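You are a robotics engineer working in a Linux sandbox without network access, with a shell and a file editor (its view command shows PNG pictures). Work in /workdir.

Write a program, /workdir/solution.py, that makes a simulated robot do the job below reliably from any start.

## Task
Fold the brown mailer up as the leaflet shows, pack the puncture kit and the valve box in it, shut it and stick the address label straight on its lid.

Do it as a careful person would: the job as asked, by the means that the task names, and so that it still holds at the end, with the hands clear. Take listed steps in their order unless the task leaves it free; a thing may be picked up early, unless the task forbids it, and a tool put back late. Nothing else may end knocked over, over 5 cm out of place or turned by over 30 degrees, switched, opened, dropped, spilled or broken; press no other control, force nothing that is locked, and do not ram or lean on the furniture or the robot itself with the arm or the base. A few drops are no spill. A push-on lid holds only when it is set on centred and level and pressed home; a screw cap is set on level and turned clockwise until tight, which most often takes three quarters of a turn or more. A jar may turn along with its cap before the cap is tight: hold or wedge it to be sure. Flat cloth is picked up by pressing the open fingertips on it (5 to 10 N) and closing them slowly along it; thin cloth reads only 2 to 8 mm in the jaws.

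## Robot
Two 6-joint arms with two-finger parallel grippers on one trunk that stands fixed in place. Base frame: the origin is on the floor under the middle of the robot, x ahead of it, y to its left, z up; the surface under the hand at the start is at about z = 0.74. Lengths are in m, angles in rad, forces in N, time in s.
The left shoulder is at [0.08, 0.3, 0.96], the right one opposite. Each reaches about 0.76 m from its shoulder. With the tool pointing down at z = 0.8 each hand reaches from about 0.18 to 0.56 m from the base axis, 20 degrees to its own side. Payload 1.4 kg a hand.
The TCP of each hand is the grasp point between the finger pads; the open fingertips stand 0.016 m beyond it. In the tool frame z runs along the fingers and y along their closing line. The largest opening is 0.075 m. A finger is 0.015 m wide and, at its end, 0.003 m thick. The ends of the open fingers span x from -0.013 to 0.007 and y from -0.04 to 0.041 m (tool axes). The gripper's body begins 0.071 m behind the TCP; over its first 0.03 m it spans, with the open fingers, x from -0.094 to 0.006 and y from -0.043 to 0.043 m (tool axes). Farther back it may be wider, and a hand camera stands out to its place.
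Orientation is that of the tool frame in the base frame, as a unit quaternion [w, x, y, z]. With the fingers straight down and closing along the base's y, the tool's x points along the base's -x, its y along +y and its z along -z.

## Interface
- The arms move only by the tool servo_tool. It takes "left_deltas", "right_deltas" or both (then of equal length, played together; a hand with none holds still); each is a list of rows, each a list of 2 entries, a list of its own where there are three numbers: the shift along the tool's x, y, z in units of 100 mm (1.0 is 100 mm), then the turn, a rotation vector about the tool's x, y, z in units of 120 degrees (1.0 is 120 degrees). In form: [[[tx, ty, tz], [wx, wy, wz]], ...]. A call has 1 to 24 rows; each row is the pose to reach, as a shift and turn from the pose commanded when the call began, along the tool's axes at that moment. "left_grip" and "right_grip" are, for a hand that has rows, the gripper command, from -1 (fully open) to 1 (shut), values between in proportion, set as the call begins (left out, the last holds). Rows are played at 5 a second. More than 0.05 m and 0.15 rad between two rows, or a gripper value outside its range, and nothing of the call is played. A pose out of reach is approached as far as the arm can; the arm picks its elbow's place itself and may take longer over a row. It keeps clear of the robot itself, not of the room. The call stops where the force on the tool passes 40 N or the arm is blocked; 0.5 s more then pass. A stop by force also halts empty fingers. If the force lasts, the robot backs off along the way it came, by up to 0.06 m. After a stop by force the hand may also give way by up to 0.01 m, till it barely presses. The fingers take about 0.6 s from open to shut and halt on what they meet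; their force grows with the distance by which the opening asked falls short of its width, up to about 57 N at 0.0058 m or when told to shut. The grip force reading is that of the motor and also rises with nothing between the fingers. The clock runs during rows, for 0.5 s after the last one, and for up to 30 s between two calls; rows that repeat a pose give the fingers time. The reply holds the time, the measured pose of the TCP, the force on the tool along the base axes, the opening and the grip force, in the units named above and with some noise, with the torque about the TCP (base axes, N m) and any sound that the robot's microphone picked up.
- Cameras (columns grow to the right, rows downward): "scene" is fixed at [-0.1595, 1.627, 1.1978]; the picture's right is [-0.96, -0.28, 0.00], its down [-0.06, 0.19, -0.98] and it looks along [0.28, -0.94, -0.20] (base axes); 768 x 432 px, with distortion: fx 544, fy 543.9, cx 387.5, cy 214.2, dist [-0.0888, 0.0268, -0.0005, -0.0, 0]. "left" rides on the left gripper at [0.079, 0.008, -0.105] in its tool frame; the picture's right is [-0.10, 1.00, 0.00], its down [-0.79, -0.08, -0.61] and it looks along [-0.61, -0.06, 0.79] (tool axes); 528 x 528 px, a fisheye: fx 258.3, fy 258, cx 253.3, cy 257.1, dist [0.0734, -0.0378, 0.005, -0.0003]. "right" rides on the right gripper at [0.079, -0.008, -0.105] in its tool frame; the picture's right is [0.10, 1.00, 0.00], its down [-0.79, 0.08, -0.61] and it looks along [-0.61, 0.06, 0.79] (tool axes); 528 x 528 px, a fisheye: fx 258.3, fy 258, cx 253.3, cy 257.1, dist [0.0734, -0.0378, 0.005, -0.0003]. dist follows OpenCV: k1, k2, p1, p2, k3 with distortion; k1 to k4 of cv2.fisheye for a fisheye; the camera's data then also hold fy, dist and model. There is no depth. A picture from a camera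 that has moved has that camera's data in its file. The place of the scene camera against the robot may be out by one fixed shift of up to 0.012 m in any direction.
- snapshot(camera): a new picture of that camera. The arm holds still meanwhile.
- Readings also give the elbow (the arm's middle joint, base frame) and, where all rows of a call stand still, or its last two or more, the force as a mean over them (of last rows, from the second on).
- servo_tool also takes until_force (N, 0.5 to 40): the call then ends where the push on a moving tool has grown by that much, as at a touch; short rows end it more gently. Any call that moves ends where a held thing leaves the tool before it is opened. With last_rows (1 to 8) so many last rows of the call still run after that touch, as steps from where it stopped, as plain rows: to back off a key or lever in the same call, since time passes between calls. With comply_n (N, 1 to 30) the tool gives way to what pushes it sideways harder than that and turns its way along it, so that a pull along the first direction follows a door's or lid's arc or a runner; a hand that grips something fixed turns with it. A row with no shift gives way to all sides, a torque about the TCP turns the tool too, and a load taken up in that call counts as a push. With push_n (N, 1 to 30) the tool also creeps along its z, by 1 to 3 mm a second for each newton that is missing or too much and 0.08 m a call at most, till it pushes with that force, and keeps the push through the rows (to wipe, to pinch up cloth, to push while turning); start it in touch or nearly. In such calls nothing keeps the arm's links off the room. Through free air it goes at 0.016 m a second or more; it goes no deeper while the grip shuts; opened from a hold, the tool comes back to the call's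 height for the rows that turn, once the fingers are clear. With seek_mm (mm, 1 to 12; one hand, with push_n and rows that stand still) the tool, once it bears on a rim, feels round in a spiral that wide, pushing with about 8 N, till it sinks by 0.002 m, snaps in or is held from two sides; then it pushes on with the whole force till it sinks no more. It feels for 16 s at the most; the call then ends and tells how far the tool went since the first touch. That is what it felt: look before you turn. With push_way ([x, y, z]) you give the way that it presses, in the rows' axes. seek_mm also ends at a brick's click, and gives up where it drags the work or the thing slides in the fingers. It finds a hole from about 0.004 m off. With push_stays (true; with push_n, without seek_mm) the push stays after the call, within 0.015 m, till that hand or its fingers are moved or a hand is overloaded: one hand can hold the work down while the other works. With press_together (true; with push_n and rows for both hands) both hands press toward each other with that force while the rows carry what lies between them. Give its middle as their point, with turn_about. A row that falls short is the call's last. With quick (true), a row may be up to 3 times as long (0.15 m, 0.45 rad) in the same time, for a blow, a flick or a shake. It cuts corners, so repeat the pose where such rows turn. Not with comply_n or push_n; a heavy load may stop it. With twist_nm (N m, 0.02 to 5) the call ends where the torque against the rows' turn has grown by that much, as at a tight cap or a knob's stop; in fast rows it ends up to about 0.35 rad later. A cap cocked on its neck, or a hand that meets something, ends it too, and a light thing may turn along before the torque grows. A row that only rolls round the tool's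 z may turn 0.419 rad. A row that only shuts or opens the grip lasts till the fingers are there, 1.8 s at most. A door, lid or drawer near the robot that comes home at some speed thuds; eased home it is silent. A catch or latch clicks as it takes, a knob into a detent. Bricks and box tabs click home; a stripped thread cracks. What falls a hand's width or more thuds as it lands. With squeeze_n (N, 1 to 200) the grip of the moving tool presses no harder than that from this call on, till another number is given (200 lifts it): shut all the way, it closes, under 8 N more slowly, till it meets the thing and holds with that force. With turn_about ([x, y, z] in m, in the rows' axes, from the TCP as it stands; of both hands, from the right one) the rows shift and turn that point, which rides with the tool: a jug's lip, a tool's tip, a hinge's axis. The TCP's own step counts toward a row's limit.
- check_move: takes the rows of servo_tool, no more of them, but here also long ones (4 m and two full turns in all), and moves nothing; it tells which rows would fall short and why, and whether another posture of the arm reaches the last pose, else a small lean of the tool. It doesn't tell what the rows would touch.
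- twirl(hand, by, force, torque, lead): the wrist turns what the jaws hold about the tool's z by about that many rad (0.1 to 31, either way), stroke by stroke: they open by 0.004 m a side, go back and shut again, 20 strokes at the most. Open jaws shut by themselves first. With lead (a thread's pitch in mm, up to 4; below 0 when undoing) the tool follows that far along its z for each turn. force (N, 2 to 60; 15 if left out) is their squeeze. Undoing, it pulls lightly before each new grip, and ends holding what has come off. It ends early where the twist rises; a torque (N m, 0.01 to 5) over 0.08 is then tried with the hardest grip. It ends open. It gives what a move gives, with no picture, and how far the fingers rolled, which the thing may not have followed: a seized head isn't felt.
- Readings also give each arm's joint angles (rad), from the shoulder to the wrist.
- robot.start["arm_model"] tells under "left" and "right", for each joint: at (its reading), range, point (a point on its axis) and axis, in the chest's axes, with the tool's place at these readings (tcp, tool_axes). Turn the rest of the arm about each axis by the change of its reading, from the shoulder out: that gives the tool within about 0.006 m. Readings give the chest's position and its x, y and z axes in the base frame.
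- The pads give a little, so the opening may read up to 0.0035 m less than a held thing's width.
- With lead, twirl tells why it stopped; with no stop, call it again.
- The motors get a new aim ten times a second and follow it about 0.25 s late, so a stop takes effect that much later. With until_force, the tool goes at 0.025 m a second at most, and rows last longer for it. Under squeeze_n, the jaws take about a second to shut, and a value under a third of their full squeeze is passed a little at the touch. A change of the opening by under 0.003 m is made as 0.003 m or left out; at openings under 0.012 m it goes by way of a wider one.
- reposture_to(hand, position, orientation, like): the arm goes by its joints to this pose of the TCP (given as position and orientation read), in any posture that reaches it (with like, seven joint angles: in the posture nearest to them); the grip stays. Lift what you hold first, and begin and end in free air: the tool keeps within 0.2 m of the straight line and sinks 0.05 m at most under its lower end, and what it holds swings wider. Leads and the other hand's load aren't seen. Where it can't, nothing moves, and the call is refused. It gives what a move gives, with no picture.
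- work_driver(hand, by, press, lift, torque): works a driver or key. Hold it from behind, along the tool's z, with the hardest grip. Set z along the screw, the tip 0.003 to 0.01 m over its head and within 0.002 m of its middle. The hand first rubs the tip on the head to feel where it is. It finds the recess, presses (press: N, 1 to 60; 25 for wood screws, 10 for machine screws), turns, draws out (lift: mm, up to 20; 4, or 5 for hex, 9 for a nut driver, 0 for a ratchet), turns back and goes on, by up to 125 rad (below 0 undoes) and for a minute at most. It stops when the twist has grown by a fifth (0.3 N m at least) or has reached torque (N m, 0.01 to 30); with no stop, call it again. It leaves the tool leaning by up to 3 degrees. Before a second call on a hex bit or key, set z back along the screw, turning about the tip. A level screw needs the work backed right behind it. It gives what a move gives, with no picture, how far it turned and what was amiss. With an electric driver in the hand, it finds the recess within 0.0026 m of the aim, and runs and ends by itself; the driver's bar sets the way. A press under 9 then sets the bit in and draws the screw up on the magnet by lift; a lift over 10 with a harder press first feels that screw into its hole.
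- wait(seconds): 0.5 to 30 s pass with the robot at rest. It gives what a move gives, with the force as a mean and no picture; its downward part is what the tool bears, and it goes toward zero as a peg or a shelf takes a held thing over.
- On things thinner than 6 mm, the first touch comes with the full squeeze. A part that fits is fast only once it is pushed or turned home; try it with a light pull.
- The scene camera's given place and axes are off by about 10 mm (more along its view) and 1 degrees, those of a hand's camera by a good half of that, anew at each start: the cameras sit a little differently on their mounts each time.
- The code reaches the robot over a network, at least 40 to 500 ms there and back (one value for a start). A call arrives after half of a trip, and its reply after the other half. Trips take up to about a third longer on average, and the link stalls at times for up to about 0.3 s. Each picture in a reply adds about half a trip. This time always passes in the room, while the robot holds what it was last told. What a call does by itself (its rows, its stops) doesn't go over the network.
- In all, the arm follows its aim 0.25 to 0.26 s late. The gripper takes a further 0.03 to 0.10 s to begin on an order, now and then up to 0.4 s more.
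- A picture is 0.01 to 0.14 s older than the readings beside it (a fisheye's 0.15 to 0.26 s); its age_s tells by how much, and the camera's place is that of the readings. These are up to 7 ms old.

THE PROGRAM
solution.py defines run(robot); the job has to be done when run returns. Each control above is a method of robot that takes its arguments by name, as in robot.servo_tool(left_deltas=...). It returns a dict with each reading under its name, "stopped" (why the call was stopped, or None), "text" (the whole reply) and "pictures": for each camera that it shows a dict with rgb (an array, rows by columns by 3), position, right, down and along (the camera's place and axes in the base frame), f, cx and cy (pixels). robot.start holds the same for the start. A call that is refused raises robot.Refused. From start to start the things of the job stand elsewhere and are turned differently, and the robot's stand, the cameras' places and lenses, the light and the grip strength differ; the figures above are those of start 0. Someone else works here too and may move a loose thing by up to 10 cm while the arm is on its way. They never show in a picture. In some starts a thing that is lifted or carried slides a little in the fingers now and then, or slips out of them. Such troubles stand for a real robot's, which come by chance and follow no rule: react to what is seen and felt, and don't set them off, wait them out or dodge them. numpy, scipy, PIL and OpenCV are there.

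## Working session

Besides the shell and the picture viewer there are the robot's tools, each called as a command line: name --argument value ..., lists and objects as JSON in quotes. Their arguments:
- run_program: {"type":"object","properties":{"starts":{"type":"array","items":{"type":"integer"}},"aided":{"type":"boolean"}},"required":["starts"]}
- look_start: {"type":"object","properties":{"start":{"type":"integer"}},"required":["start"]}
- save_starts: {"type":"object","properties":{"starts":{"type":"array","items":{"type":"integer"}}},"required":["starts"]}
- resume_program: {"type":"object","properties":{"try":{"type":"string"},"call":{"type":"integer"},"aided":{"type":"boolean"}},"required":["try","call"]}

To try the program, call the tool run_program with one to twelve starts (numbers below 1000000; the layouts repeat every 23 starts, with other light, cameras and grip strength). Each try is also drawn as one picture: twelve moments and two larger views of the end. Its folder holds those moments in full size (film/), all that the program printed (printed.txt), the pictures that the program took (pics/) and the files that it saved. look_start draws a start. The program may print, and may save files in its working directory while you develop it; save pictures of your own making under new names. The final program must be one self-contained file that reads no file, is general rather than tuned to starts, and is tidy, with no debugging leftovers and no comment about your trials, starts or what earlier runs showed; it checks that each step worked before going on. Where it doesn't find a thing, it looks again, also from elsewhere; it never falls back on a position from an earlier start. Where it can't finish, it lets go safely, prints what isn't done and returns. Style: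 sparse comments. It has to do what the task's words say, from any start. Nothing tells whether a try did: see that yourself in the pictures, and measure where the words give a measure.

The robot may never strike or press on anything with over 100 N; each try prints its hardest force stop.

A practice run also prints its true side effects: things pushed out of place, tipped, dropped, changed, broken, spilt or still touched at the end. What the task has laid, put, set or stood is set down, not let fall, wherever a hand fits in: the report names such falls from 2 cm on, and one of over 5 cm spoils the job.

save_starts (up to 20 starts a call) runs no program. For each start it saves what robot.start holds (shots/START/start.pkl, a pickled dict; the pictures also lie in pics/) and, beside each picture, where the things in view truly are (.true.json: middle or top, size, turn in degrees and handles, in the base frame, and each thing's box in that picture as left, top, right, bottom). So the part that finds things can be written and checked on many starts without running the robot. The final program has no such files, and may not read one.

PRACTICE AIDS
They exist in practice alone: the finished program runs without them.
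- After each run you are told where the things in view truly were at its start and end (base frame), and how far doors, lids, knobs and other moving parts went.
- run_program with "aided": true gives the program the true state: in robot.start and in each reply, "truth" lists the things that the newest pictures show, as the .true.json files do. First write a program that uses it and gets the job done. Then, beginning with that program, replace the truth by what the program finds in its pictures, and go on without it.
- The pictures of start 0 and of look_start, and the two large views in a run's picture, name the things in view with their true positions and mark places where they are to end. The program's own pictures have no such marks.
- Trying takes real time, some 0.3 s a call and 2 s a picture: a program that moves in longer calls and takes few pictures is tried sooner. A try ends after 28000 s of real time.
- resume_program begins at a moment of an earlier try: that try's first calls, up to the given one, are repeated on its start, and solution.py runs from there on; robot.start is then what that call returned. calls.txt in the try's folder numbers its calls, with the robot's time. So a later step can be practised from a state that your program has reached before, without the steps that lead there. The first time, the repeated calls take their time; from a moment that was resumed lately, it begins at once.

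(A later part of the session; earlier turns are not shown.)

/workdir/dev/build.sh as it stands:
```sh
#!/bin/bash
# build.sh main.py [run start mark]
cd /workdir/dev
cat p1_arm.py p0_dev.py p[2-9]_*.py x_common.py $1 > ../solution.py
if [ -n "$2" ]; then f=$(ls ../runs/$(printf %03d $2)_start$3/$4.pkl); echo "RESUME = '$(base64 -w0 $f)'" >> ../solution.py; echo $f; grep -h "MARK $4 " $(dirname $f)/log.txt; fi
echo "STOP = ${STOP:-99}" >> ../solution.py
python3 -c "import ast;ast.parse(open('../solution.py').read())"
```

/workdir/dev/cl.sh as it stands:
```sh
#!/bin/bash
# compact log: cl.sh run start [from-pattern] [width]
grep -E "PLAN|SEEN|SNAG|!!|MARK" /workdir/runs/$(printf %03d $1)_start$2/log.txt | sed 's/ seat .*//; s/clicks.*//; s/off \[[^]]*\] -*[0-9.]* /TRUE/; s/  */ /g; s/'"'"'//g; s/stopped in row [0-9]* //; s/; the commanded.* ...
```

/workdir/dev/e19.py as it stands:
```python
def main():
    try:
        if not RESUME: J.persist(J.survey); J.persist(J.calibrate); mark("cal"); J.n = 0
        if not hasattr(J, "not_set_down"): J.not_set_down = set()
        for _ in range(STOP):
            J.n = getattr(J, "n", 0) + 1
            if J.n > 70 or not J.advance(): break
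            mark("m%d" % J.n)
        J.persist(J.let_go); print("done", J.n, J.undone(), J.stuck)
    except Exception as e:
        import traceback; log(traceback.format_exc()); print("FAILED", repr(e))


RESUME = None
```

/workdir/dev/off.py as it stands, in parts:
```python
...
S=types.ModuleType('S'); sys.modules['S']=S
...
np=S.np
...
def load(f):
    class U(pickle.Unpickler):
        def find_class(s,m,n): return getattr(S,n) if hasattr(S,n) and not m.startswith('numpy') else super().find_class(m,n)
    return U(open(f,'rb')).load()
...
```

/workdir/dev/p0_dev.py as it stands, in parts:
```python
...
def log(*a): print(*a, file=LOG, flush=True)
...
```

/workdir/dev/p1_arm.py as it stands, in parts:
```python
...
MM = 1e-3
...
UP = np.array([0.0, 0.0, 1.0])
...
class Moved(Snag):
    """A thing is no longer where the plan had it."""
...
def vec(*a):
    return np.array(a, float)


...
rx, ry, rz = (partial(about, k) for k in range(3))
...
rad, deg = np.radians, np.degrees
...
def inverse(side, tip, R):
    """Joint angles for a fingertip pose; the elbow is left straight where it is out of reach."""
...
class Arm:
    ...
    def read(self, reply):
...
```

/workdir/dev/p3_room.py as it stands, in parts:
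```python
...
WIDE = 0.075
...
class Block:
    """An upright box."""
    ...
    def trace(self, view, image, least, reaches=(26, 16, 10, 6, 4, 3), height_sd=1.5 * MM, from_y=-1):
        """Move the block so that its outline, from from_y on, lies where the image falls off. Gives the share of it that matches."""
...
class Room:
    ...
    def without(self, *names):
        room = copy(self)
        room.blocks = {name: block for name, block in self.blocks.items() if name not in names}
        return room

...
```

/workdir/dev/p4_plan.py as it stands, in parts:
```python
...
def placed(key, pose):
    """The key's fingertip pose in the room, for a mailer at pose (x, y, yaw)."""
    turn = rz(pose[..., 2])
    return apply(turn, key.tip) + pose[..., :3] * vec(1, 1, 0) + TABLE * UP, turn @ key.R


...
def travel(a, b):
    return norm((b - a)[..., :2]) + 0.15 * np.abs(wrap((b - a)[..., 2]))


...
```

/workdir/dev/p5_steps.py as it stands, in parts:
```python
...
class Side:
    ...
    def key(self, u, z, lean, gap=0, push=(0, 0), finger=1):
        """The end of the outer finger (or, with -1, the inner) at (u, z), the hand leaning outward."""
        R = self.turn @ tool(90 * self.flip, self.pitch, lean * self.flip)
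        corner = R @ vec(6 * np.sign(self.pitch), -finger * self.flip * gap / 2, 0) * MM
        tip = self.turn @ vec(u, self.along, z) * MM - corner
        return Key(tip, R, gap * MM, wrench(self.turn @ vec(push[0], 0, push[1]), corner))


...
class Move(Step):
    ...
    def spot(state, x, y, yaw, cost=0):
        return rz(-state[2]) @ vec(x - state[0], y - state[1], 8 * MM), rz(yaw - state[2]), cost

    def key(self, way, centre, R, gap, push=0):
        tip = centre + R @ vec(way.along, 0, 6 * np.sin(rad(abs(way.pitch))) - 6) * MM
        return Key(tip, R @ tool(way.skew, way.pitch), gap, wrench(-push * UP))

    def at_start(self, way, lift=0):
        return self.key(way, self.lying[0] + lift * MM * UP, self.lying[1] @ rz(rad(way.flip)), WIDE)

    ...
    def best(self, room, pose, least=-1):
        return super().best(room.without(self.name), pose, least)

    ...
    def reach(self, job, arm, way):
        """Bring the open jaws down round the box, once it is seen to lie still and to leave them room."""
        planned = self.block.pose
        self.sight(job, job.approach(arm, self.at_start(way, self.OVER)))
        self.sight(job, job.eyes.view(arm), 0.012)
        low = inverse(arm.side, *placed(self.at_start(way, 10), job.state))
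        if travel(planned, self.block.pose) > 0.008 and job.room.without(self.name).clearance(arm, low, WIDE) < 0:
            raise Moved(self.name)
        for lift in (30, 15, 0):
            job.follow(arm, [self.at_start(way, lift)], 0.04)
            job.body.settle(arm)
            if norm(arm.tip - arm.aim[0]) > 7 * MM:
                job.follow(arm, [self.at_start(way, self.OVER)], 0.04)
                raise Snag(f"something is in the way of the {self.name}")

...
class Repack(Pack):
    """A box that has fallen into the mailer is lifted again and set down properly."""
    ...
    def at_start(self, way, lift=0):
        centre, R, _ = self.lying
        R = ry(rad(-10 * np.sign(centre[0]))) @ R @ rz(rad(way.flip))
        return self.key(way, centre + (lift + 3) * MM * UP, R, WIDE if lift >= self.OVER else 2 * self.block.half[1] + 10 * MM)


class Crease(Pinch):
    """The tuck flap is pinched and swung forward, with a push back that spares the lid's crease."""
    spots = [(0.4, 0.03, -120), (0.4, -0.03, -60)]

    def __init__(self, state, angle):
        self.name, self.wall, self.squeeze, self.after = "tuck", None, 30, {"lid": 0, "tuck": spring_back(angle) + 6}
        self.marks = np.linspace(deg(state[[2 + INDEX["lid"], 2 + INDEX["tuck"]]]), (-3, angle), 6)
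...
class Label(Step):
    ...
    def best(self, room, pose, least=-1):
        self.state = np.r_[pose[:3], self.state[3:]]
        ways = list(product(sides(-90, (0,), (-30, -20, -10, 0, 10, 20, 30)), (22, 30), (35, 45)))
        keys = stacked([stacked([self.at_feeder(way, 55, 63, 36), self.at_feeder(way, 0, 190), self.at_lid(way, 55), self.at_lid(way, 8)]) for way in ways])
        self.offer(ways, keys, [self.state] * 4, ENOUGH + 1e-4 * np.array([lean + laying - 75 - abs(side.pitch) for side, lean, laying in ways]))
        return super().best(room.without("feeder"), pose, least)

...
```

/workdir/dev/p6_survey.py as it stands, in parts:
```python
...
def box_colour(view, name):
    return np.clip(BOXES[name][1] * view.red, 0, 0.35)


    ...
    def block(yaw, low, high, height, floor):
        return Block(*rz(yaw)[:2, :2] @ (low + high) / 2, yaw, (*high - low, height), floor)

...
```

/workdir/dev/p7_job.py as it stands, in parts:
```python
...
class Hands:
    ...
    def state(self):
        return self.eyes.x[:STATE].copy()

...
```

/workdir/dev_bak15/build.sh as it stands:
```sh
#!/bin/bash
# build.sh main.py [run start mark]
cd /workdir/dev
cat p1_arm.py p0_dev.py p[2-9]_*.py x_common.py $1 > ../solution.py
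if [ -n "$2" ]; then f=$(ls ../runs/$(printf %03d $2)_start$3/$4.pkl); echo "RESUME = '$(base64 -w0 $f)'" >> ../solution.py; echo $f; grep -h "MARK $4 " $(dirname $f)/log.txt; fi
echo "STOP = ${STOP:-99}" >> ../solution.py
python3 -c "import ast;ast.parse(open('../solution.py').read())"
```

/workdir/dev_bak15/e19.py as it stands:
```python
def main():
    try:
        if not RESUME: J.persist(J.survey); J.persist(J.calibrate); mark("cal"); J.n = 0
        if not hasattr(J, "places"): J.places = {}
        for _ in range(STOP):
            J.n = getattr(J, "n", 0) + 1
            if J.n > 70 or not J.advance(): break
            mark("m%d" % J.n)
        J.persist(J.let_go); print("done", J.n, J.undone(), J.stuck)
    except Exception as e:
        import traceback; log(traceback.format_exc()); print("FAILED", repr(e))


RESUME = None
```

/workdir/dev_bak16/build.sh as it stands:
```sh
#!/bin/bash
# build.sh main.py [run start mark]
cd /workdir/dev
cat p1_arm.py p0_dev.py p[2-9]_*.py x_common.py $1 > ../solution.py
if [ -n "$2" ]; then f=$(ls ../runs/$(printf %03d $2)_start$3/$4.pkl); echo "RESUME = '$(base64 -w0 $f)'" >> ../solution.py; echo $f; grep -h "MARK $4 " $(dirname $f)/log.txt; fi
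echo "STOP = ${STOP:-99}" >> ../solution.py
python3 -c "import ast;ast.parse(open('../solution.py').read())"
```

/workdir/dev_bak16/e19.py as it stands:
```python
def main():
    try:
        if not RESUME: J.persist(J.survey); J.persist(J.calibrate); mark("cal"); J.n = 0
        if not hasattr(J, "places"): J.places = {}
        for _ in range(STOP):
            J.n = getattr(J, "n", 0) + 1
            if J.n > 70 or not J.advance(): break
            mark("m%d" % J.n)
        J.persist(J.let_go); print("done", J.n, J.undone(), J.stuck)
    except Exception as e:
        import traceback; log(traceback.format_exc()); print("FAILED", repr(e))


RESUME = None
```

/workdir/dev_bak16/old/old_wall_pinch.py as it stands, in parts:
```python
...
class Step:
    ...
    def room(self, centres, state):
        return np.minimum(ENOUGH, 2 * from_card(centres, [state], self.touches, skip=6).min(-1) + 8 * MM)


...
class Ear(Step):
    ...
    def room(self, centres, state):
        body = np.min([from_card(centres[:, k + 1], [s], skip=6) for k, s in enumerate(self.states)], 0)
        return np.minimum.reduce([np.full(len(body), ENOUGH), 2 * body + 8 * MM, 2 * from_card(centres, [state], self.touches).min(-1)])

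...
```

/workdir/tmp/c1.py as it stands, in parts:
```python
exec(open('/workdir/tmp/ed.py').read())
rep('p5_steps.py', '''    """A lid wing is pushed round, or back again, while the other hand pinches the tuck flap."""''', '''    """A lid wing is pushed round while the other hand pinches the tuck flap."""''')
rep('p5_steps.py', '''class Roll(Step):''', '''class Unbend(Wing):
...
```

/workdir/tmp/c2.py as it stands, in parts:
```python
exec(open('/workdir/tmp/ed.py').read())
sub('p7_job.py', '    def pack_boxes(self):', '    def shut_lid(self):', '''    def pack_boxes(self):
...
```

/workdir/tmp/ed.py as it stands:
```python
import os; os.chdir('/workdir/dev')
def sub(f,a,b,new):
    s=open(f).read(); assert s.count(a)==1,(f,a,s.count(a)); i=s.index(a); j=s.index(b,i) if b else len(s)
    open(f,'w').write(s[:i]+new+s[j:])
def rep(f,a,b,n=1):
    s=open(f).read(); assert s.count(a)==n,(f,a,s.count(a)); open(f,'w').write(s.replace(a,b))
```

```bash
cd /workdir/dev; ./build.sh e19.py; cat > /workdir/tmp/t41.py <<'EOF'
exec(open('/workdir/dev/off.py').read())
S.log=lambda*a:None
np.set_printoptions(precision=0,suppress=True,linewidth=200)
J=load('/workdir/runs/085_start71/m21.pkl')[1]; S.J,S.B,S.E=J,J.body,J.eyes
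print(J.packed, J.state[:3])
J.packed.pop("valve box"); 
for dx,dy,yaw in ((-30,10,92),(-30,-10,92),(-40,5,80),(-35,0,105),(-48,0,90),(-25,0,90),(-30,0,130)):
    c=J.state[:2]+(S.rz(J.state[2])@S.vec(dx,dy,0)*1e-3)[:2]
    J.room.blocks["valve box"]=S.Block(*c,J.state[2]+np.radians(yaw),(0.085,0.045,0.016))
    step=S.Repack(J.state,"valve box",J.room.blocks["valve box"],-29); plan=step.best(J.room,J.state); print(dx,dy,yaw,step.title,round(plan.score*1e3,1),plan.arm and plan.arm.name,plan.way and plan.way[1:])
EOF
python3 /workdir/tmp/t41.py
```

```text
{'puncture kit': np.float64(23.89404580190056), 'valve box': np.float64(-26.8951700812718)} [ 0.  0. -2.]
-30 10 92 repack valve box 24.9 left (0, 35, 0, 0)
-30 -10 92 repack valve box 24.0 left (0, 30, 0, 0)
-40 5 80 repack valve box -3.8 left (0, 25, 0, 0)
-35 0 105 repack valve box 26.0 left (0, 30, -12, 0)
-48 0 90 repack valve box -243.7 right (180, 20, 0, 0)
-25 0 90 repack valve box 26.6 left (0, 35, 0, 0)
-30 0 130 repack valve box 13.7 left (0, 35, 0, 0)
```

```bash
cd /workdir/dev; sed 's/^        for _ in range(STOP):/        J.packed.pop("valve box"); J.not_set_down = {"valve box"}; J.take_stock(J.state)\n&/' e19.py > e21.py; STOP=2 ./build.sh e21.py 85 71 m21
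```

```text
../runs/085_start71/m21.pkl
MARK m21 613
```

resume_program --try "085_start71" --call 613 --aided true

```text
start 71: the program ran to its end; ended at 1728 s after 56 calls; force stops 0; side effects: spares valves was dropped, not set down; valve box was let fall 9 cm into its place; picture: runs/086_start71/film.png
truly, at the start (base frame, m): brown mailer middle [0.443, 0.106, 0.741], turned -68.0 degrees; puncture kit middle [0.391, 0.404, 0.748], turned -130.0 degrees; brown mailer inside top [0.446, 0.107, 0.743], turned -68.0 degrees; valve box middle [0.532, 0.401, 0.748], turned -53.0 degrees; address label middle [0.329, -0.149, 0.815], turned -68.0 degrees; brown mailer left inner wall middle [0.379, 0.266, 0.741], turned to 0.0 degrees (shut 90.0, open 0.0); brown mailer left wall top middle [0.39, 0.238, 0.741], turned to 0.0 degrees (shut 90.0, open 0.0); brown mailer left outer wall middle [0.402, 0.209, 0.741], turned to 0.0 degrees (shut 90.0, open 0.0); label feeder middle [0.354, -0.139, 0.777], turned -68.0 degrees; brown mailer left front ear middle [0.321, 0.173, 0.741], turned to -0.0 degrees (shut 90.0, open 0.0); brown mailer front wall middle [0.36, 0.073, 0.741], turned to 0.0 degrees (shut 90.0, open 0.0); brown mailer right front ear middle [0.401, -0.026, 0.741], turned to -0.0 degrees (shut 90.0, open 0.0); brown mailer left back ear middle [0.485, 0.238, 0.741], turned to 0.0 degrees (shut 90.0, open 0.0); brown mailer right outer wall middle [0.483, 0.003, 0.741], turned to 0.0 degrees (shut 90.0, open 0.0); brown mailer right wall top middle [0.495, -0.026, 0.741], turned to 0.0 degrees (shut 90.0, open 0.0); brown mailer left lid wing middle [0.574, 0.257, 0.741], turned to 0.0 degrees (shut 90.0, open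 0.0)
truly, at the end (base frame, m): brown mailer middle [0.424, 0.155, 0.741], turned -92.0 degrees; puncture kit middle [0.423, 0.129, 0.751], turned 179.0 degrees; brown mailer inside top [0.428, 0.155, 0.743], turned -92.0 degrees; valve box middle [0.413, 0.185, 0.751], turned 2.0 degrees; address label middle [0.329, -0.149, 0.815], turned -68.0 degrees; brown mailer left wall top middle [0.427, 0.235, 0.797], turned to 89.1 degrees (shut 90.0, open 0.0); brown mailer left lid wing middle [0.49, 0.245, 0.858], turned to -0.9 degrees (shut 90.0, open 0.0); brown mailer left front ear middle [0.392, 0.236, 0.768], turned to 89.5 degrees (shut 90.0, open 0.0); brown mailer left outer wall middle [0.427, 0.238, 0.769], turned to 89.5 degrees (shut 90.0, open 0.0); brown mailer left inner wall middle [0.426, 0.231, 0.77], turned to 90.2 degrees (shut 90.0, open 0.0); brown mailer tuck flap middle [0.487, 0.153, 0.94], turned to -0.0 degrees (shut 90.0, open 0.0); brown mailer front wall middle [0.362, 0.156, 0.769], turned to 89.4 degrees (shut 90.0, open 0.0); label feeder middle [0.354, -0.139, 0.777], turned -68.0 degrees; brown mailer lid middle [0.487, 0.153, 0.856], turned to 0.1 degrees (shut 90.0, open 0.0); brown mailer back wall middle [0.486, 0.153, 0.769], turned to 89.4 degrees (shut 90.0, open 0.0); brown mailer right wall top middle [0.422, 0.074, 0.796], turned to 92.7 degrees (shut 90.0, open 0.0)
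truly, parts that move: brown mailer left inner wall turns from 90 (shut) to 0 (open) degrees: 0 at the start, 0 to 108.3 on the way, 90.2 at the end; brown mailer left wall top turns from 90 (shut) to 0 (open) degrees: 0 at the start, 0 to 99.4 on the way, 89.1 at the end; brown mailer left outer wall turns from 90 (shut) to 0 (open) degrees: 0 at the start, 0 to 90.5 on the way, 89.5 at the end; brown mailer left front ear turns from 90 (shut) to 0 (open) degrees: -0 at the start, -9.8 to 153.4 on the way, 89.5 at the end; brown mailer front wall turns from 90 (shut) to 0 (open) degrees: 0 at the start, 0 to 139.3 on the way, 89.4 at the end; brown mailer right front ear turns from 90 (shut) to 0 (open) degrees: -0 at the start, -9.8 to 162.4 on the way, 89.5 at the end; brown mailer left back ear turns from 90 (shut) to 0 (open) degrees: 0 at the start, -74.4 to 149.7 on the way, 89.5 at the end; brown mailer right outer wall turns from 90 (shut) to 0 (open) degrees: 0 at the start, 0 to 90.6 on the way, 89.5 at the end
trying again: missing valve box
trying again: moved valve box
done 23 ["the valve box isn't packed", "the lid isn't shut", "the label isn't stuck on straight"] None
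```

```bash
cd /workdir/runs/086_start71; cut -c1-220 log.txt | head -120
```

```text
   route [0, 1] cost 0.08 tight [90.2 78.7] 
614 r [ 50.2 -34.6 202.7] e [ 0.2 -0.2  1.4] F [1. 0. 1.] g 40.3/0  
615 snap right 
   route [0, 1] cost 0.54 tight [ 78.7 115.3] 
616 r [351.8 -17.8 209.4] e [-150.   124.5  -20.6] F [ 0. -0. -0.] g 40.3/0 w[15.3  8.6 70.3] 
617 r [ 500.9 -141.4  229.8] e [-0.9  0.9 -0.2] F [-0.  2.  1.] g 40.3/0  
   route [0, 1] cost 0.45 tight [115.2  87.7] 
618 l [-90.2 -73.5 203.9] e [-160.8  -13.9   35.2] F [-0. -3. -1.] g 74.8/0 w[ 12.  -13.7  68.4] 
619 l [ 72.3 -59.  168.1] e [ 1.8  0.6 -0.6] F [-1. -1. -1.] g 74.8/0  
620 snap left 
  amiss set() 0.9412997903563941
621 snap scene 
  SEEN 0.94 [418.4 160.7 -90.4] {} off [-5.6  5.7] 1.6 {'top_r': (90, 93), 'inner_r': (90, 87)} clicks 4
  box valve box 2.9625401351516314
  box valve box 2.9625401351516314
PLAN Repack valve box 9.4 left (180, 30, 0, 0) seat 
   route [0, 1] cost 0.32 tight [87.7 31.6] 
622 l [ -5.2 -38.1 121.6] e [ 31.1 -23.   33.5] F [ 2.  1. -0.] g 74.8/0 w[-22.9  30.9 -60.8] 
623 l [-36.6 -16.8  86.5] e [-0.3 -1.7 -1.6] F [ 1.  2. -1.] g 74.8/0  
624 snap left 
  fit 0.92 [213] off [-4.6  5.4] 1.4 {'top_r': (90, 93), 'inner_r': (90, 87)}
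625 l [-37.  -15.4  87.1] e [-0.7 -0.3 -0.9] F [-1. -2.  0.] g 74.8/0  
  box valve box 0
SNAG Missing valve box
626 l [-37.  -15.1  87.2] e [-0.7 -0.1 -0.9] F [-1. -2.  0.] g 74.8/0  
   route [0, 1] cost 0.32 tight [ 31.4 115.3] 
627 l [-177.8 -151.3  229.9] e [ 0.3 -0.1 -0.1] F [ 0. -0. -2.] g 74.8/0  
   route [0, 1] cost 0.02 tight [115.3 115.3] 
628 l [-177.8 -151.1  229.9] e [ 0.3  0.1 -0.1] F [-0.  1. -2.] g 74.8/0  
629 snap left 
   route [0, 1] cost 0.11 tight [115.3 153.3] 
630 l [-168.8  -91.9  290.4] e [-0.1 -0.8  0.4] F [-0. -1. -2.] g 74.8/0  
631 snap left 
   route [0, 1] cost 0.20 tight [153.3  92.6] 
632 l [-40.   -2.2 297.4] e [-0.4 -2.4 -2.6] F [-1. -0.  1.] g 74.8/0  
633 snap left 
   route [0, 1] cost 0.22 tight [ 92.6 105.5] 
634 l [111.1 -57.9 259.3] e [ 0.1  0.4 -0.7] F [-2. -1. -2.] g 74.8/0  
635 snap left 
   route [0, 1] cost 0.36 tight [105.6 115.3] 
636 l [-177.6 -150.3  230.5] e [0.5 0.9 0.5] F [0. 1. 2.] g 74.8/0  
   route [0, 1] cost 0.02 tight [115.5 115.3] 
637 r [ 501.5 -146.2  229.7] e [-0.4 -1.7 -0.3] F [ 0. -0.  0.] g 75.1/0  
638 snap right 
   route [0, 1] cost 0.11 tight [115.3 153.3] 
639 r [492.3 -84.4 290. ] e [1.  0.1 0. ] F [-0. -1. -2.] g 75.1/0  
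640 snap right 
   route [0, 1] cost 0.19 tight [153.3 153.5] 
641 r [360.3   3.  296.9] e [-0.1 -1.1 -3.1] F [ 0. -0. -0.] g 75.1/0  
642 snap right 
   route [0, 1] cost 0.22 tight [153.5 147.9] 
643 r [211.1 -57.4 260.1] e [ 0.1 -0.   0.1] F [ 2. -1. -1.] g 75.1/0  
644 snap right 
  box valve box 2.333740938430057
   route [0, 1] cost 0.33 tight [147.9  72.9] 
645 r [139.2 -36.  218.7] e [89.4 -1.3 17.4] F [ 2. -3. -0.] g 75.1/0 w[-18.6  -8.5 -49.4] 
646 r [ 52.7 -35.8 197.5] e [ 2.9 -1.1 -3.8] F [ 1. -1. -0.] g 75.1/0  
647 snap right 
   route [0, 1] cost 0.58 tight [ 72.9 115.3] 
648 r [352.5 -18.9 210.8] e [-149.4  125.6  -19.2] F [-0.  0. -0.] g 75.1/0 w[15.7  8.6 70.2] 
649 r [ 501.2 -144.1  230. ] e [-0.6  0.4  0. ] F [ 0.  2. -0.] g 75.1/0  
   route [0, 1] cost 0.33 tight [115.3  53.3] 
650 l [ 15.5  40.9 279.9] e [1.7 1.7 0. ] F [-1. -1. -0.] g 74.8/0  
651 snap left 
  amiss set() 0.9657387580299786
652 snap scene 
  SEEN 0.97 [418.5 160.1 -90.5] {} off [-5.5  5.1] 1.5 {'top_r': (90, 93), 'inner_r': (90, 87)} clicks 4
  box valve box 2.891297485374276
  box valve box 2.891297485374276
MARK m22 652
PLAN Repack valve box 7.6 left (180, 25, 0, 0) seat 
   route [0, 20, 1] cost 0.30 tight [53.3 21.6] 
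653 l [-36.5 -16.5  86. ] e [ 0.3 -2.4 -1.6] F [-1. -1.  1.] g 74.8/0  
654 l [-37.4 -14.   87.6] e [-0.5  0.1  0. ] F [ 0. -0. -1.] g 74.8/0  
655 snap left 
  fit 0.92 [210] off [-4.4  5.5] 1.4 {'top_r': (90, 93), 'inner_r': (90, 87)}
656 l [-36.6 -13.1  87.8] e [0.2 1.  0.2] F [-1. -2.  0.] g 74.8/0  
  box valve box 0.935706720912809
  sight valve box [ 4.5 -5.3  2.9]
657 snap left 
  box valve box 0.9459800936955526
  sight valve box [ 0.2 -0.2 -0.3]
SNAG Moved valve box
658 l [-36.6 -12.9  87.8] e [0.2 1.2 0.3] F [-2. -2.  0.] g 74.8/0  
   route [0, 1] cost 0.31 tight [ 21.4 115.3] 
659 l [-178.7 -150.8  230.2] e [-0.8  0.7  0.2] F [ 1. -0. -2.] g 74.8/0  
   route [0, 1] cost 0.58 tight [115.5  73. ] 
660 r [314.1  -6.3 207.7] e [264.3  28.2   6.4] F [ 2. -3. -2.] g 75.1/0 w[-23.5 -13.  -67.3] 
661 r [ 51.2 -34.3 201.7] e [1.4 0.2 0.3] F [ 2. -1. -1.] g 75.1/0  
662 snap right 
   route [0, 1] cost 0.58 tight [ 73.  115.3] 
663 r [352.6 -19.5 210.7] e [-149.5  124.8  -19.3] F [-0. -2. -1.] g 75.1/0 w[15.5  8.6 70.2] 
664 r [ 501.9 -144.4  229.7] e [-0.2 -0.2 -0.3] F [0. 2. 1.] g 75.1/0  
   route [0, 1] cost 0.33 tight [115.3  53.4] 
665 l [ 14.3  41.8 280.6] e [0.5 2.6 0.7] F [-2. -5. -4.] g 74.8/0  
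666 snap left 
  amiss set() 0.9681528662420382
667 snap scene 
  SEEN 0.97 [418.5 160.3 -90.6] {} off [-5.5  5.3] 1.4 {'top_r': (90, 93), 'inner_r': (90, 87)} clicks 4
  box valve box 2.349893867963695
MARK m23 667
668 l [ 14.3  43.1 280.7] e [0.8 2.8 0.8] F [-1. -5. -2.] g 74.8/0  
   route [0, 1] cost 0.33 tight [ 53.3 115.3] 
669 l [-178.7 -151.1  230.2] e [-0.5 -0.9  0.2] F [1. 3. 1.] g 74.8/0  
```

```bash
cd /workdir/runs/086_start71; ls pics | head -30; cat /workdir/dev/pics.py | head -20; sed -n '/^class Block/,/^SHELF/p' /workdir/dev/p3_room.py
```

```text
673_scene.json
673_scene.png
675_right.json
675_right.png
680_left.json
680_left.png
681_scene.json
681_scene.png
684_left.json
684_left.png
689_left.json
689_left.png
691_left.json
691_left.png
693_left.json
693_left.png
695_left.json
695_left.png
698_right.json
698_right.png
700_right.json
700_right.png
702_right.json
702_right.png
704_right.json
704_right.png
707_right.json
707_right.png
711_left.json
711_left.png
# pics.py run[_startK] cams crop|- firstcall lastcall cols width
import sys,glob,cv2,numpy as np,os
a=sys.argv[1:]+[None]*7
r=a[0].split('_')
d=sorted(glob.glob('/workdir/runs/*'))[-1] if a[0]=='-' else glob.glob(f'/workdir/runs/{int(r[0]):03d}_'+(f'start{r[1]}' if len(r)>1 else '*'))[0]
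num=lambda f:int(os.path.basename(f).split('_')[0])
fs=[f for f in sorted(glob.glob(d+'/pics/*.png'),key=num) if any(c in os.path.basename(f) for c in a[1].split(','))]
fs=fs[int(a[3] or 0):int(a[4]) if a[4] not in (None,'-') else None]; cols=int(a[5] or 5); W=int(a[6] or 310); ims=[]
for f in fs:
    im=cv2.imread(f)
    if 'scene' not in f: im=im[::-1,::-1]
    if a[2] not in (None,'-'): x0,y0,x1,y1=map(int,a[2].split(',')); im=im[y0:y1,x0:x1]
    im=cv2.resize(im,(W,W*im.shape[0]//im.shape[1]),interpolation=cv2.INTER_CUBIC if W>im.shape[1] else cv2.INTER_AREA); cv2.putText(im,os.path.basename(f)[:-4],(3,14),0,0.45,(0,255,255),1); ims.append(im)
while len(ims)%cols: ims.append(ims[0]*0)
cv2.imwrite('/workdir/tmp/'+os.environ.get('O','a')+'.png',np.vstack([np.hstack(ims[i:i+cols]) for i in range(0,len(ims),cols)])); print(d,len(fs))
class Block:
    """An upright box."""

    def __init__(self, x, y, yaw, size, floor=TABLE):
        self.centre, self.yaw, self.half = vec(x, y, floor + size[2] / 2), yaw, vec(*size) / 2

    def distance(self, points):
        return norm(np.maximum(np.abs((points - self.centre) @ rz(self.yaw)) - self.half, 0))

    @property
    def pose(self):
        return np.r_[self.centre[:2], self.yaw]

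    def silhouette(self, eye):
        """Points on the outline as seen from eye, in the block's axes, and the way that each edge runs."""
        facing = (eye - self.centre) @ rz(self.yaw) * vec([1], [-1]) > self.half
        points, ways = [], []
        for k, a, b in product(range(3), (0, 1), (0, 1)):
            i, j = (k + 1) % 3, (k + 2) % 3
            if facing[a, i] != facing[b, j]:
                for t in np.linspace(-0.85, 0.85, int(self.half[k] / (2 * MM))):
                    points.append(np.roll((t, 1 - 2 * a, 1 - 2 * b), k) * self.half)
                    ways.append(np.eye(3)[k])
        return np.array(points), np.array(ways)

    def trace(self, view, image, least, reaches=(26, 16, 10, 6, 4, 3), height_sd=1.5 * MM, from_y=-1):
        """Move the block so that its outline, from from_y on, lies where the image falls off. Gives the share of it that matches."""
        start = np.r_[self.centre, self.yaw]
        x, info = start.copy(), np.diag(vec(0.03, 0.03, height_sd, 0.5) ** -2)
        for reach in reaches:
            local, ways = self.silhouette(view.p)

            def pixels(x, ahead=0):
                return view.project(x[:3] + (local + ahead * ways) @ rz(-x[3]))

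            normal = unit((pixels(x, MM) - pixels(x)) @ rz(1.571)[:2, :2])
            normal *= np.sign(((pixels(x) - view.project(x[:3])) * normal).sum(1))[:, None]
            steps = np.arange(-reach - 2, reach + 2.1, 0.5)
            line = view.sample(image, pixels(x)[:, None] + normal[:, None] * steps[None, :, None])
            score = (line[:, 1:-5] - line[:, 5:-1]) / 2 + (line[:, :-6] - line[:, 6:]) / 2
            offset, height = peak(score * np.exp(-0.5 * (steps[3:-3] / (1.5 * reach)) ** 2), steps[3:-3])
            target = pixels(x) + normal * offset[:, None]
            seen = view.inside(pixels(x)) & (local[:, 1] > from_y)
            for _ in range(3):
                error = ((pixels(x) - target) * normal).sum(1)
                J = np.transpose([((pixels(x + d) - target) * normal).sum(1) - error for d in np.eye(4) * 1e-5]) / 1e-5
                weight = seen * (height > least) / (1 + (4 * error / reach) ** 2) / (reach / 2) ** 2
                x -= np.linalg.solve(info + J.T @ (J * weight[:, None]), info @ (x - start) + J.T @ (weight * error))
            self.centre, self.yaw = x[:3].copy(), x[3]
        return np.sum(seen & (height > least) & (np.abs(error) < 1 + 1.2 * MM * norm(J[:, :3]))) / max(seen.sum(), 0.7 * len(seen))

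    def outline(self, inset=0):
        corners = vec((1, 1, 0), (-1, 1, 0), (-1, -1, 0), (1, -1, 0)) * (self.half - inset)
        edges = [np.linspace(a, b, int(norm(b - a) / 0.015) + 2) for a, b in zip(corners, np.roll(corners, 1, 0))]
        return self.centre + np.vstack(edges) @ rz(-self.yaw)

    def frame(self):
        return np.vstack([self.outline() + level * self.half * UP for level in (-1, 0, 1)])


SHELF = Block(0, 0, 0, (0.3, 0.84, 0.063), 0.83)
```

```bash
cd /workdir/runs/086_start71; ls pics | tr '\n' ' '; python3 - <<'EOF'
import cv2,numpy as np,pickle
ims=[]
for n in (624,655):
    d=pickle.load(open('v_%04d.pkl'%n,'rb')) if False else None
import glob
fs=sorted(glob.glob('pics/*_left.png'))
print(fs)
ims=[cv2.imread(f)[::-1,::-1] for f in (fs[1],fs[-3])]
cv2.imwrite('/workdir/tmp/a.png',np.hstack(ims))
EOF
```

```text
673_scene.json 673_scene.png 675_right.json 675_right.png 680_left.json 680_left.png 681_scene.json 681_scene.png 684_left.json 684_left.png 689_left.json 689_left.png 691_left.json 691_left.png 693_left.json 693_left.png 695_left.json 695_left.png 698_right.json 698_right.png 700_right.json 700_right.png 702_right.json 702_right.png 704_right.json 704_right.png 707_right.json 707_right.png 711_left.json 711_left.png 712_scene.json 712_scene.png 715_left.json 715_left.png 717_left.json 717_left.png 722_right.json 722_right.png 726_left.json 726_left.png 727_scene.json 727_scene.png ['pics/680_left.png', 'pics/684_left.png', 'pics/689_left.png', 'pics/691_left.png', 'pics/693_left.png', 'pics/695_left.png', 'pics/711_left.png', 'pics/715_left.png', 'pics/717_left.png', 'pics/726_left.png']
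```

View /workdir/tmp/a.png

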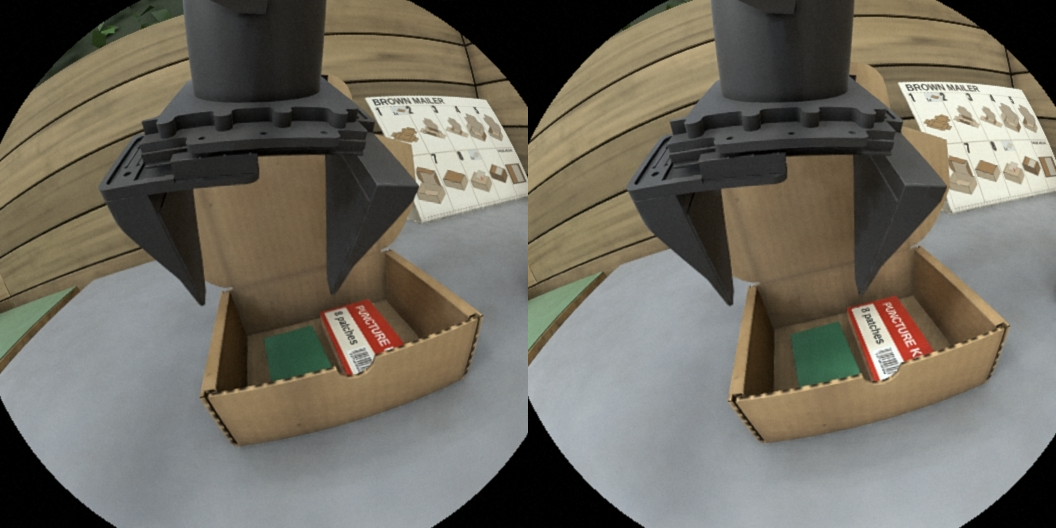

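```bash
cd /workdir/dev; cat > /workdir/tmp/c3.py <<'EOF'
exec(open('/workdir/tmp/ed.py').read())
rep('p5_steps.py', '''        return self.key(way, centre + (lift + 3) * MM * UP, R, WIDE if lift >= self.OVER else 2 * self.block.half[1] + 10 * MM)
''', '''        return self.key(way, centre + (lift + 3) * MM * UP, R, WIDE if lift >= self.OVER else 2 * self.block.half[1] + 10 * MM)

    def sight(self, job, view, within=None):
        """The front wall may hide the box's near end, so its outline is followed from where it is believed."""
        self.block = job.room.blocks[self.name]
        self.block.trace(view, box_colour(view, self.name), 0.05, (8, 5, 3))
        self.lying = self.spot(job.state, *self.block.pose)
        log("  sight", self.lying[0] * 1e3, self.block.pose * (1e3, 1e3, deg(1)))  # DEV
''')
rep('p5_steps.py', '''        low = inverse(arm.side, *placed(self.at_start(way, 10), job.state))
        if travel(planned, self.block.pose) > 0.008 and job.room.without(self.name).clearance(arm, low, WIDE) < 0:
            raise Moved(self.name)
''', '''        low = self.at_start(way, 10)
        clearance = job.room.without(self.name).clearance(arm, inverse(arm.side, *placed(low, job.state)), low.gap)
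        if travel(planned, self.block.pose) > 0.008 and clearance < 0:
            raise Moved(self.name)
''')
EOF
python3 /workdir/tmp/c3.py; STOP=2 ./build.sh e21.py 85 71 m21
```

```text
../runs/085_start71/m21.pkl
MARK m21 613
```

resume_program --try "085_start71" --call 613 --aided true

```text
start 71: the program ran to its end; ended at 1768 s after 74 calls; force stops 0; side effects: none; picture: runs/087_start71/film.png
truly, at the start (base frame, m): brown mailer middle [0.443, 0.106, 0.741], turned -68.0 degrees; puncture kit middle [0.391, 0.404, 0.748], turned -130.0 degrees; brown mailer inside top [0.446, 0.107, 0.743], turned -68.0 degrees; valve box middle [0.532, 0.401, 0.748], turned -53.0 degrees; address label middle [0.329, -0.149, 0.815], turned -68.0 degrees; brown mailer left inner wall middle [0.379, 0.266, 0.741], turned to 0.0 degrees (shut 90.0, open 0.0); brown mailer left wall top middle [0.39, 0.238, 0.741], turned to 0.0 degrees (shut 90.0, open 0.0); brown mailer left outer wall middle [0.402, 0.209, 0.741], turned to 0.0 degrees (shut 90.0, open 0.0); label feeder middle [0.354, -0.139, 0.777], turned -68.0 degrees; brown mailer left front ear middle [0.321, 0.173, 0.741], turned to -0.0 degrees (shut 90.0, open 0.0); brown mailer front wall middle [0.36, 0.073, 0.741], turned to 0.0 degrees (shut 90.0, open 0.0); brown mailer right front ear middle [0.401, -0.026, 0.741], turned to -0.0 degrees (shut 90.0, open 0.0); brown mailer left back ear middle [0.485, 0.238, 0.741], turned to 0.0 degrees (shut 90.0, open 0.0); brown mailer right outer wall middle [0.483, 0.003, 0.741], turned to 0.0 degrees (shut 90.0, open 0.0); brown mailer right wall top middle [0.495, -0.026, 0.741], turned to 0.0 degrees (shut 90.0, open 0.0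); brown mailer left lid wing middle [0.574, 0.257, 0.741], turned to 0.0 degrees (shut 90.0, open 0.0)
truly, at the end (base frame, m): brown mailer middle [0.423, 0.155, 0.741], turned -91.0 degrees; puncture kit middle [0.422, 0.129, 0.751], turned 180.0 degrees; brown mailer inside top [0.427, 0.155, 0.743], turned -91.0 degrees; valve box middle [0.425, 0.191, 0.751], turned -2.0 degrees; address label middle [0.329, -0.149, 0.815], turned -68.0 degrees; brown mailer left wall top middle [0.424, 0.235, 0.797], turned to 89.1 degrees (shut 90.0, open 0.0); brown mailer left lid wing middle [0.487, 0.246, 0.858], turned to -0.9 degrees (shut 90.0, open 0.0); brown mailer left front ear middle [0.39, 0.236, 0.768], turned to 89.5 degrees (shut 90.0, open 0.0); brown mailer left outer wall middle [0.424, 0.239, 0.769], turned to 89.5 degrees (shut 90.0, open 0.0); brown mailer tuck flap middle [0.486, 0.154, 0.94], turned to -0.0 degrees (shut 90.0, open 0.0); brown mailer left inner wall middle [0.424, 0.232, 0.77], turned to 90.2 degrees (shut 90.0, open 0.0); brown mailer front wall middle [0.361, 0.156, 0.769], turned to 89.4 degrees (shut 90.0, open 0.0); label feeder middle [0.354, -0.139, 0.777], turned -68.0 degrees; brown mailer lid middle [0.486, 0.154, 0.856], turned to 0.1 degrees (shut 90.0, open 0.0); brown mailer back wall middle [0.485, 0.154, 0.769], turned to 89.5 degrees (shut 90.0, open 0.0); brown mailer right wall top middle [0.422, 0.075, 0.796], turned to 92.7 degrees (shut 90.0, open 0.0)
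truly, parts that move: brown mailer left inner wall turns from 90 (shut) to 0 (open) degrees: 0 at the start, 0 to 90.2 on the way, 90.2 at the end; brown mailer left wall top turns from 90 (shut) to 0 (open) degrees: 0 at the start, 0 to 89.1 on the way, 89.1 at the end; brown mailer left outer wall turns from 90 (shut) to 0 (open) degrees: 0 at the start, 0 to 89.5 on the way, 89.5 at the end; brown mailer left front ear turns from 90 (shut) to 0 (open) degrees: -0 at the start, -0 to 89.5 on the way, 89.5 at the end; brown mailer front wall turns from 90 (shut) to 0 (open) degrees: 0 at the start, 0 to 89.4 on the way, 89.4 at the end; brown mailer right front ear turns from 90 (shut) to 0 (open) degrees: -0 at the start, -0 to 89.5 on the way, 89.5 at the end; brown mailer left back ear turns from 90 (shut) to 0 (open) degrees: 0 at the start, 0 to 89.5 on the way, 89.5 at the end; brown mailer right outer wall turns from 90 (shut) to 0 (open) degrees: 0 at the start, 0 to 89.5 on the way, 89.5 at the end
trying again: snag stopped in row 12 (left hand): the held thing left the tool; the commanded pose is now the measured one
done 23 ["the valve box isn't packed", "the lid isn't shut", "the label isn't stuck on straight"] None
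```

```bash
cd /workdir/runs/087_start71; grep -v "route\|snap" log.txt | cut -c1-200 | sed -n 8,110p
```

```text
  box valve box 2.46929976196818
  box valve box 2.46929976196818
PLAN Repack valve box 9.4 left (180, 30, 0, 0) seat 
622 l [ -4.3 -38.  122. ] e [ 31.9 -22.9  34. ] F [ 2.  1. -0.] g 74.8/0 w[-22.9  31.  -60.8] 
623 l [-37.1 -16.2  87. ] e [-1.  -1.1 -1.1] F [2. 1. 0.] g 74.8/0  
  fit 0.91 [213] off [-4.5  5.5] 1.4 {'top_r': (90, 93), 'inner_r': (90, 87)}
625 l [-37.5 -16.3  86.9] e [-1.3 -1.2 -1.1] F [-0. -2.  1.] g 74.8/0  
  sight [-30.  -11.1   8. ] [408.7 190.6 183.1]
  sight [-30.6 -12.9   8. ] [406.9 191.2 182.5]
627 l [-32.3 -14.5  36.8] e [-1.1 -1.6 -1.3] F [-1. -2.  2.] g 54.8/0  
628 l [-31.7 -14.8  22.7] e [-0.6 -1.9 -0.4] F [-1.  0.  1.] g 54.8/0  
629 l [-34.  -11.5  13.8] e [-2.9  1.4  5.7] F [-1. -1.  4.] g 54.5/0  box=(413, 186, 751, 2, 180)
630 l [-34.1 -10.8  10.6] e [-3.   2.1  2.6] F [-1. -2.  6.] g 54.5/0  box=(413, 187, 751, 2, 180)
631 l [-33.4 -10.8  10.5] e [-2.2  2.1  2.5] F [-3. -3.  5.] g 54.5/0  
632 l [-30.6 -10.4   9.9] e [0.6 2.5 1.8] F [-1. -2.  5.] g 45.5/11  box=(413, 186, 751, 1, 180)
634 l [-28.7 -14.2  79.1] e [ 2.4 -1.3 -9. ] F [ 1.  0. -2.] g 32.2/0  mailer=(424, 155, 741, -91, 0) box=(408, 186, 751, 0, 180)
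   !! stopped in row 12 (left hand): the held thing left the tool; the commanded pose is now the measured one ['stopped in row 12 (left hand): the held thing left the tool; the commanded pose is now t
SNAG Snag stopped in row 12 (left hand): the held thing left the tool; the commanded pose is now the measured one
636 l [-27.8 -14.3  78.8] e [ 0.9 -0.1 -0.2] F [-0.  1.  0.] g 20.0/0  
637 l [-19.9 -32.7 102.8] e [ 3.1 -1.3 -6.2] F [-1.  0. -1.] g 20.0/0  
638 l [-175.  -149.5  226.4] e [ 3.1  1.8 -3.6] F [ 0. -0. -2.] g 20.0/0  
641 l [-82.3 -52.3 221.5] e [-146.8  -37.    20.2] F [-1. -3. -2.] g 20.0/0 w[-0.5  0.1 54.2] 
642 l [ 63.8 -15.1 201.8] e [-0.7  0.1  0.4] F [-2. -2. -1.] g 20.0/0  
644 l [-109.2  -68.3  227. ] e [68.9 83.  -3. ] F [-0. -0. -0.] g 20.0/0 w[ -0.1   0.3 -54.1] 
645 l [-179.7 -150.9  230.2] e [-1.6  0.4  0.2] F [-0.  1.  0.] g 20.0/0  
646 r [315.3  -6.8 205.5] e [265.5  28.9   6.5] F [ 1. -3. -1.] g 40.3/0 w[-23.5 -13.1 -67.5] 
647 r [ 51.4 -35.6 197.8] e [ 1.6  0.1 -1.2] F [ 2. -2. -1.] g 40.3/0  
  amiss set() 0.9548693586698337
  SEEN 0.95 [419.2 160.9 -90.3] {} off [-4.8  5.9] 0.7 {'top_r': (90, 93), 'inner_r': (90, 87)} clicks 4
  box valve box 3.6422271409355553
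  box valve box 3.6422271409355553
MARK m22 649
PLAN Repack valve box 7.3 left (0, 25, 0, 0) seat 
650 r [352.3 -20.  209.8] e [-149.3  126.9  -20.2] F [-1.  3.  1.] g 40.3/0 w[15.7  8.5 70.2] 
651 r [ 500.7 -146.7  229.5] e [-0.8  0.2 -0.5] F [-0.  2.  1.] g 40.3/0  
652 l [-36.9 -19.8  85.8] e [-0.5 -1.9 -1.8] F [-1.  0.  1.] g 75.1/0  
653 l [-36.2 -17.4  88.1] e [0.2 0.5 0.5] F [ 2.  1. -1.] g 75.1/0  
  fit 0.92 [209] off [-4.4  6.1] 0.6 {'top_r': (90, 93), 'inner_r': (90, 87)}
655 l [-36.  -16.   88.3] e [0.5 1.9 0.7] F [ 0. -1. -0.] g 75.1/0  
  sight [-30.5 -15.    8. ] [404.8 191.8   1.4]
  sight [-31.5 -15.8   8. ] [404.1 192.7   1.5]
657 l [-32.5 -16.6  37.8] e [-0.4 -0.9  0.2] F [0. 0. 2.] g 55.1/0  
658 l [-32.  -16.7  22.1] e [ 0.  -0.9 -0.5] F [-1. -1.  1.] g 55.1/0  
659 l [-34.4 -15.2  10.8] e [-2.3  0.6  3.2] F [-0. -0.  4.] g 54.8/0  
660 l [-34.2 -14.9  10.3] e [-2.1  0.8  2.7] F [ 0. -0.  4.] g 54.8/0  back=90
661 l [-33.1 -15.1   9.9] e [-1.1  0.6  2.3] F [-2. -1.  7.] g 54.8/0  
662 l [-31.1 -14.6   8.9] e [1.  1.2 1.3] F [-0. -1.  6.] g 45.5/11  box=(409, 187, 751, 0, 180)
664 l [-28.7 -15.6  82.1] e [ 3.4  0.1 -5.5] F [ 0.  0. -2.] g 45.5/11  mailer=(423, 156, 741, -91, 0) kit=(422, 129, 751, 180, 0) box=(407, 184, 823, 0, 179)
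665 l [-32.1 -10.1  85.7] e [ 2.6 -0.1 -5.9] F [ 0. -1. -1.] g 45.5/12  box=(413, 188, 827, -2, 179)
666 l [-33.1  -8.8  88.9] e [ 1.6  1.2 -2.7] F [ 1.  1. -2.] g 45.5/12  box=(414, 188, 830, -2, 179)
667 l [-35.2 -12.1  91. ] e [-0.5 -2.1 -0.5] F [ 1.  2. -0.] g 45.5/11  box=(411, 191, 832, -2, 179)
  fit 0.93 [220] off [-3.5  5.3] 0.7 {'top_r': (90, 93), 'inner_r': (90, 87)}
  in hand 0.9722222222222222 0.4015096728179489
670 l [-35.2 -11.6  85.5] e [-0.5 -2.2 -1.1] F [ 1. -0.  1.] g 45.5/11  box=(412, 191, 827, -2, 179)
671 l [-35.1 -10.5  85.7] e [-0.4 -1.1 -0.9] F [-1. -2.  0.] g 45.5/11  box=(413, 191, 827, -2, 179)
672 l [-33.3  -8.9  87.2] e [1.4 0.5 0.7] F [ 0.  1. -1.] g 45.5/11  box=(414, 189, 828, -2, 180)
673 l [-35.6   2.5  10.5] e [-0.9 -3.1 -1.1] F [-0. -0.  1.] g 45.5/12  box=(425, 192, 752, -2, 179)
674 l [-37.2   2.7  10.9] e [-2.5 -2.9 -0.7] F [-1. -2.  3.] g 54.2/0  mailer=(423, 155, 741, -91, 0) box=(425, 191, 751, -2, 180)
675 l [-34.1  -9.8  92. ] e [0.6 0.6 0.4] F [-1. -0. -2.] g 54.5/0  
676 l [-34.   -9.1  92.6] e [0.7 1.3 1.1] F [ 0.  0. -2.] g 75.1/0  
  sight [-36.8   3.1   8. ] [422.9 198.1  -1.1]
678 l [ 13.4  40.6 280.8] e [-0.4  1.6  0.9] F [-1. -3. -3.] g 75.1/0  
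680 l [-178.  -151.3  231.4] e [-0.2 -0.7  1.4] F [0. 3. 1.] g 75.1/0  
681 r [315.3  -7.1 208.2] e [265.8  27.8   6.8] F [-1. -0. -0.] g 40.3/0 w[-23.3 -13.  -67.5] 
682 r [ 49.8 -36.1 202.3] e [ 0.3 -1.1  0.9] F [ 1. -2. -0.] g 40.3/0  
  amiss set() 0.9658848614072495
  SEEN 0.97 [417.7 160.5 -89.8] {} off [-5.3  5.5] 1.2 {'top_r': (90, 93), 'inner_r': (90, 87)} clicks 4
  box valve box 3.127676159272363
MARK m23 684
685 r [ 48.5 -34.5 202.4] e [ 0.1 -1.1  1. ] F [ 1. -2. -0.] g 40.3/0  
686 r [352.2 -21.6 209.7] e [-147.9  127.5  -20.3] F [-0.  1.  0.] g 40.3/0 w[15.5  8.5 70.1] 
687 r [ 499.4 -148.8  229.8] e [-0.7  0.3 -0.2] F [ 1.  2. -0.] g 40.3/0  
```

```bash
cd /workdir/dev; cat > /workdir/tmp/c4.py <<'EOF'
exec(open('/workdir/tmp/ed.py').read())
rep('p5_steps.py', '''        return self.key(way, centre + (lift + 3) * MM * UP, R, WIDE if lift >= self.OVER else 2 * self.block.half[1] + 10 * MM)
''', '''        inward = max(-6 * MM - centre[1], 0) * lift / self.OVER
        return self.key(way, centre + vec(0, inward, (lift + 3) * MM), R, WIDE if lift >= self.OVER else 2 * self.block.half[1] + 10 * MM)
''')
EOF
python3 /workdir/tmp/c4.py; ./cl.sh 85 65 | cut -c1-230 | sed -n 8,20p;  STOP=6 ./build.sh e19.py 85 65 m14
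```

```text
m7@218 Carry 29.1  =>  0.97 [437.9 47.8 238.2] {front: 75, back: 87} TRUE{} 
m8@240 Ear front_ear_l 25.0 l =>  0.97 [438.9 48.5 238.4] {front: 72, front_ear_l: 91} TRUE{} 
m9@271 Ear front_ear_r 14.1 r =>  0.97 [438.7 48.7 238.3] {front: 70, front_ear_r: 92} TRUE{} 
m10@301 Carry 30.0  =>  0.97 [419.1 39.6 269.6] {} TRUE{lid: (-2, 1)} 
m11@319 Ear back_ear_l 19.5 l =>  0.96 [419.3 38.8 269.5] {back: 80, back_ear_l: 87} TRUE{lid: (-2, 1)} 
m12@352 Carry 30.0  =>  0.96 [372.2 41.8 270.5] {} TRUE{} 
m13@370 Ear back_ear_r 10.7 r =>  0.93 [381. 47.1 275.9] {front: 68, back: 73, back_ear_r: 84, wing_r: 68} TRUE{} 
m14@402 Pinch back_ear_l 5.2 l =>  0.93 [381. 46.6 277.2] {back: 91} TRUE{} 
m15@422 Roll inner_r 17.3 r |SNAG Snag the side wont roll =>  0.94 [374.2 52.9 277.3] {front: 75, back: 75, back_ear_r: 86, outer_r: 37, top_r: 53, wing_r: 62} TRUE{front: (75, 79)} 
m16@463 Pinch back_ear_l 3.5 l =>  0.94 [376.7 50.4 279. ] {front: 80, back: 89, front_ear_r: 91, inner_r: 5} TRUE{top_r: (54, 21), inner_r: (5, 34)} 
m17@480 Roll inner_r 18.5 r |SNAG Snag the side wont roll | !! (right hand): the held thing left the tool =>  0.95 [363.4 56.4 275.8] {back: 75, front_ear_r: 95, outer_r: 48, top_r: 52, inner_r: 14, wing_r: 61} TRUE{back
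m18@522 Pinch back_ear_l -3.7 l =>  0.96 [363. 55.6 276.4] {back: 87, front_ear_r: 91, outer_r: 44, top_r: 49, inner_r: 24, wing_r: 63} TRUE{outer_r: (44, 50), top_r: (49, 5), inner_r: (24, 62)} 
m19@540 Pinch tuck 28.7 l =>  0.92 [359.4 55.3 277.1] {back: 78, top_r: 42, inner_r: 30} TRUE{inner_r: (30, 62)} 
../runs/085_start65/m14.pkl
MARK m14 402
```

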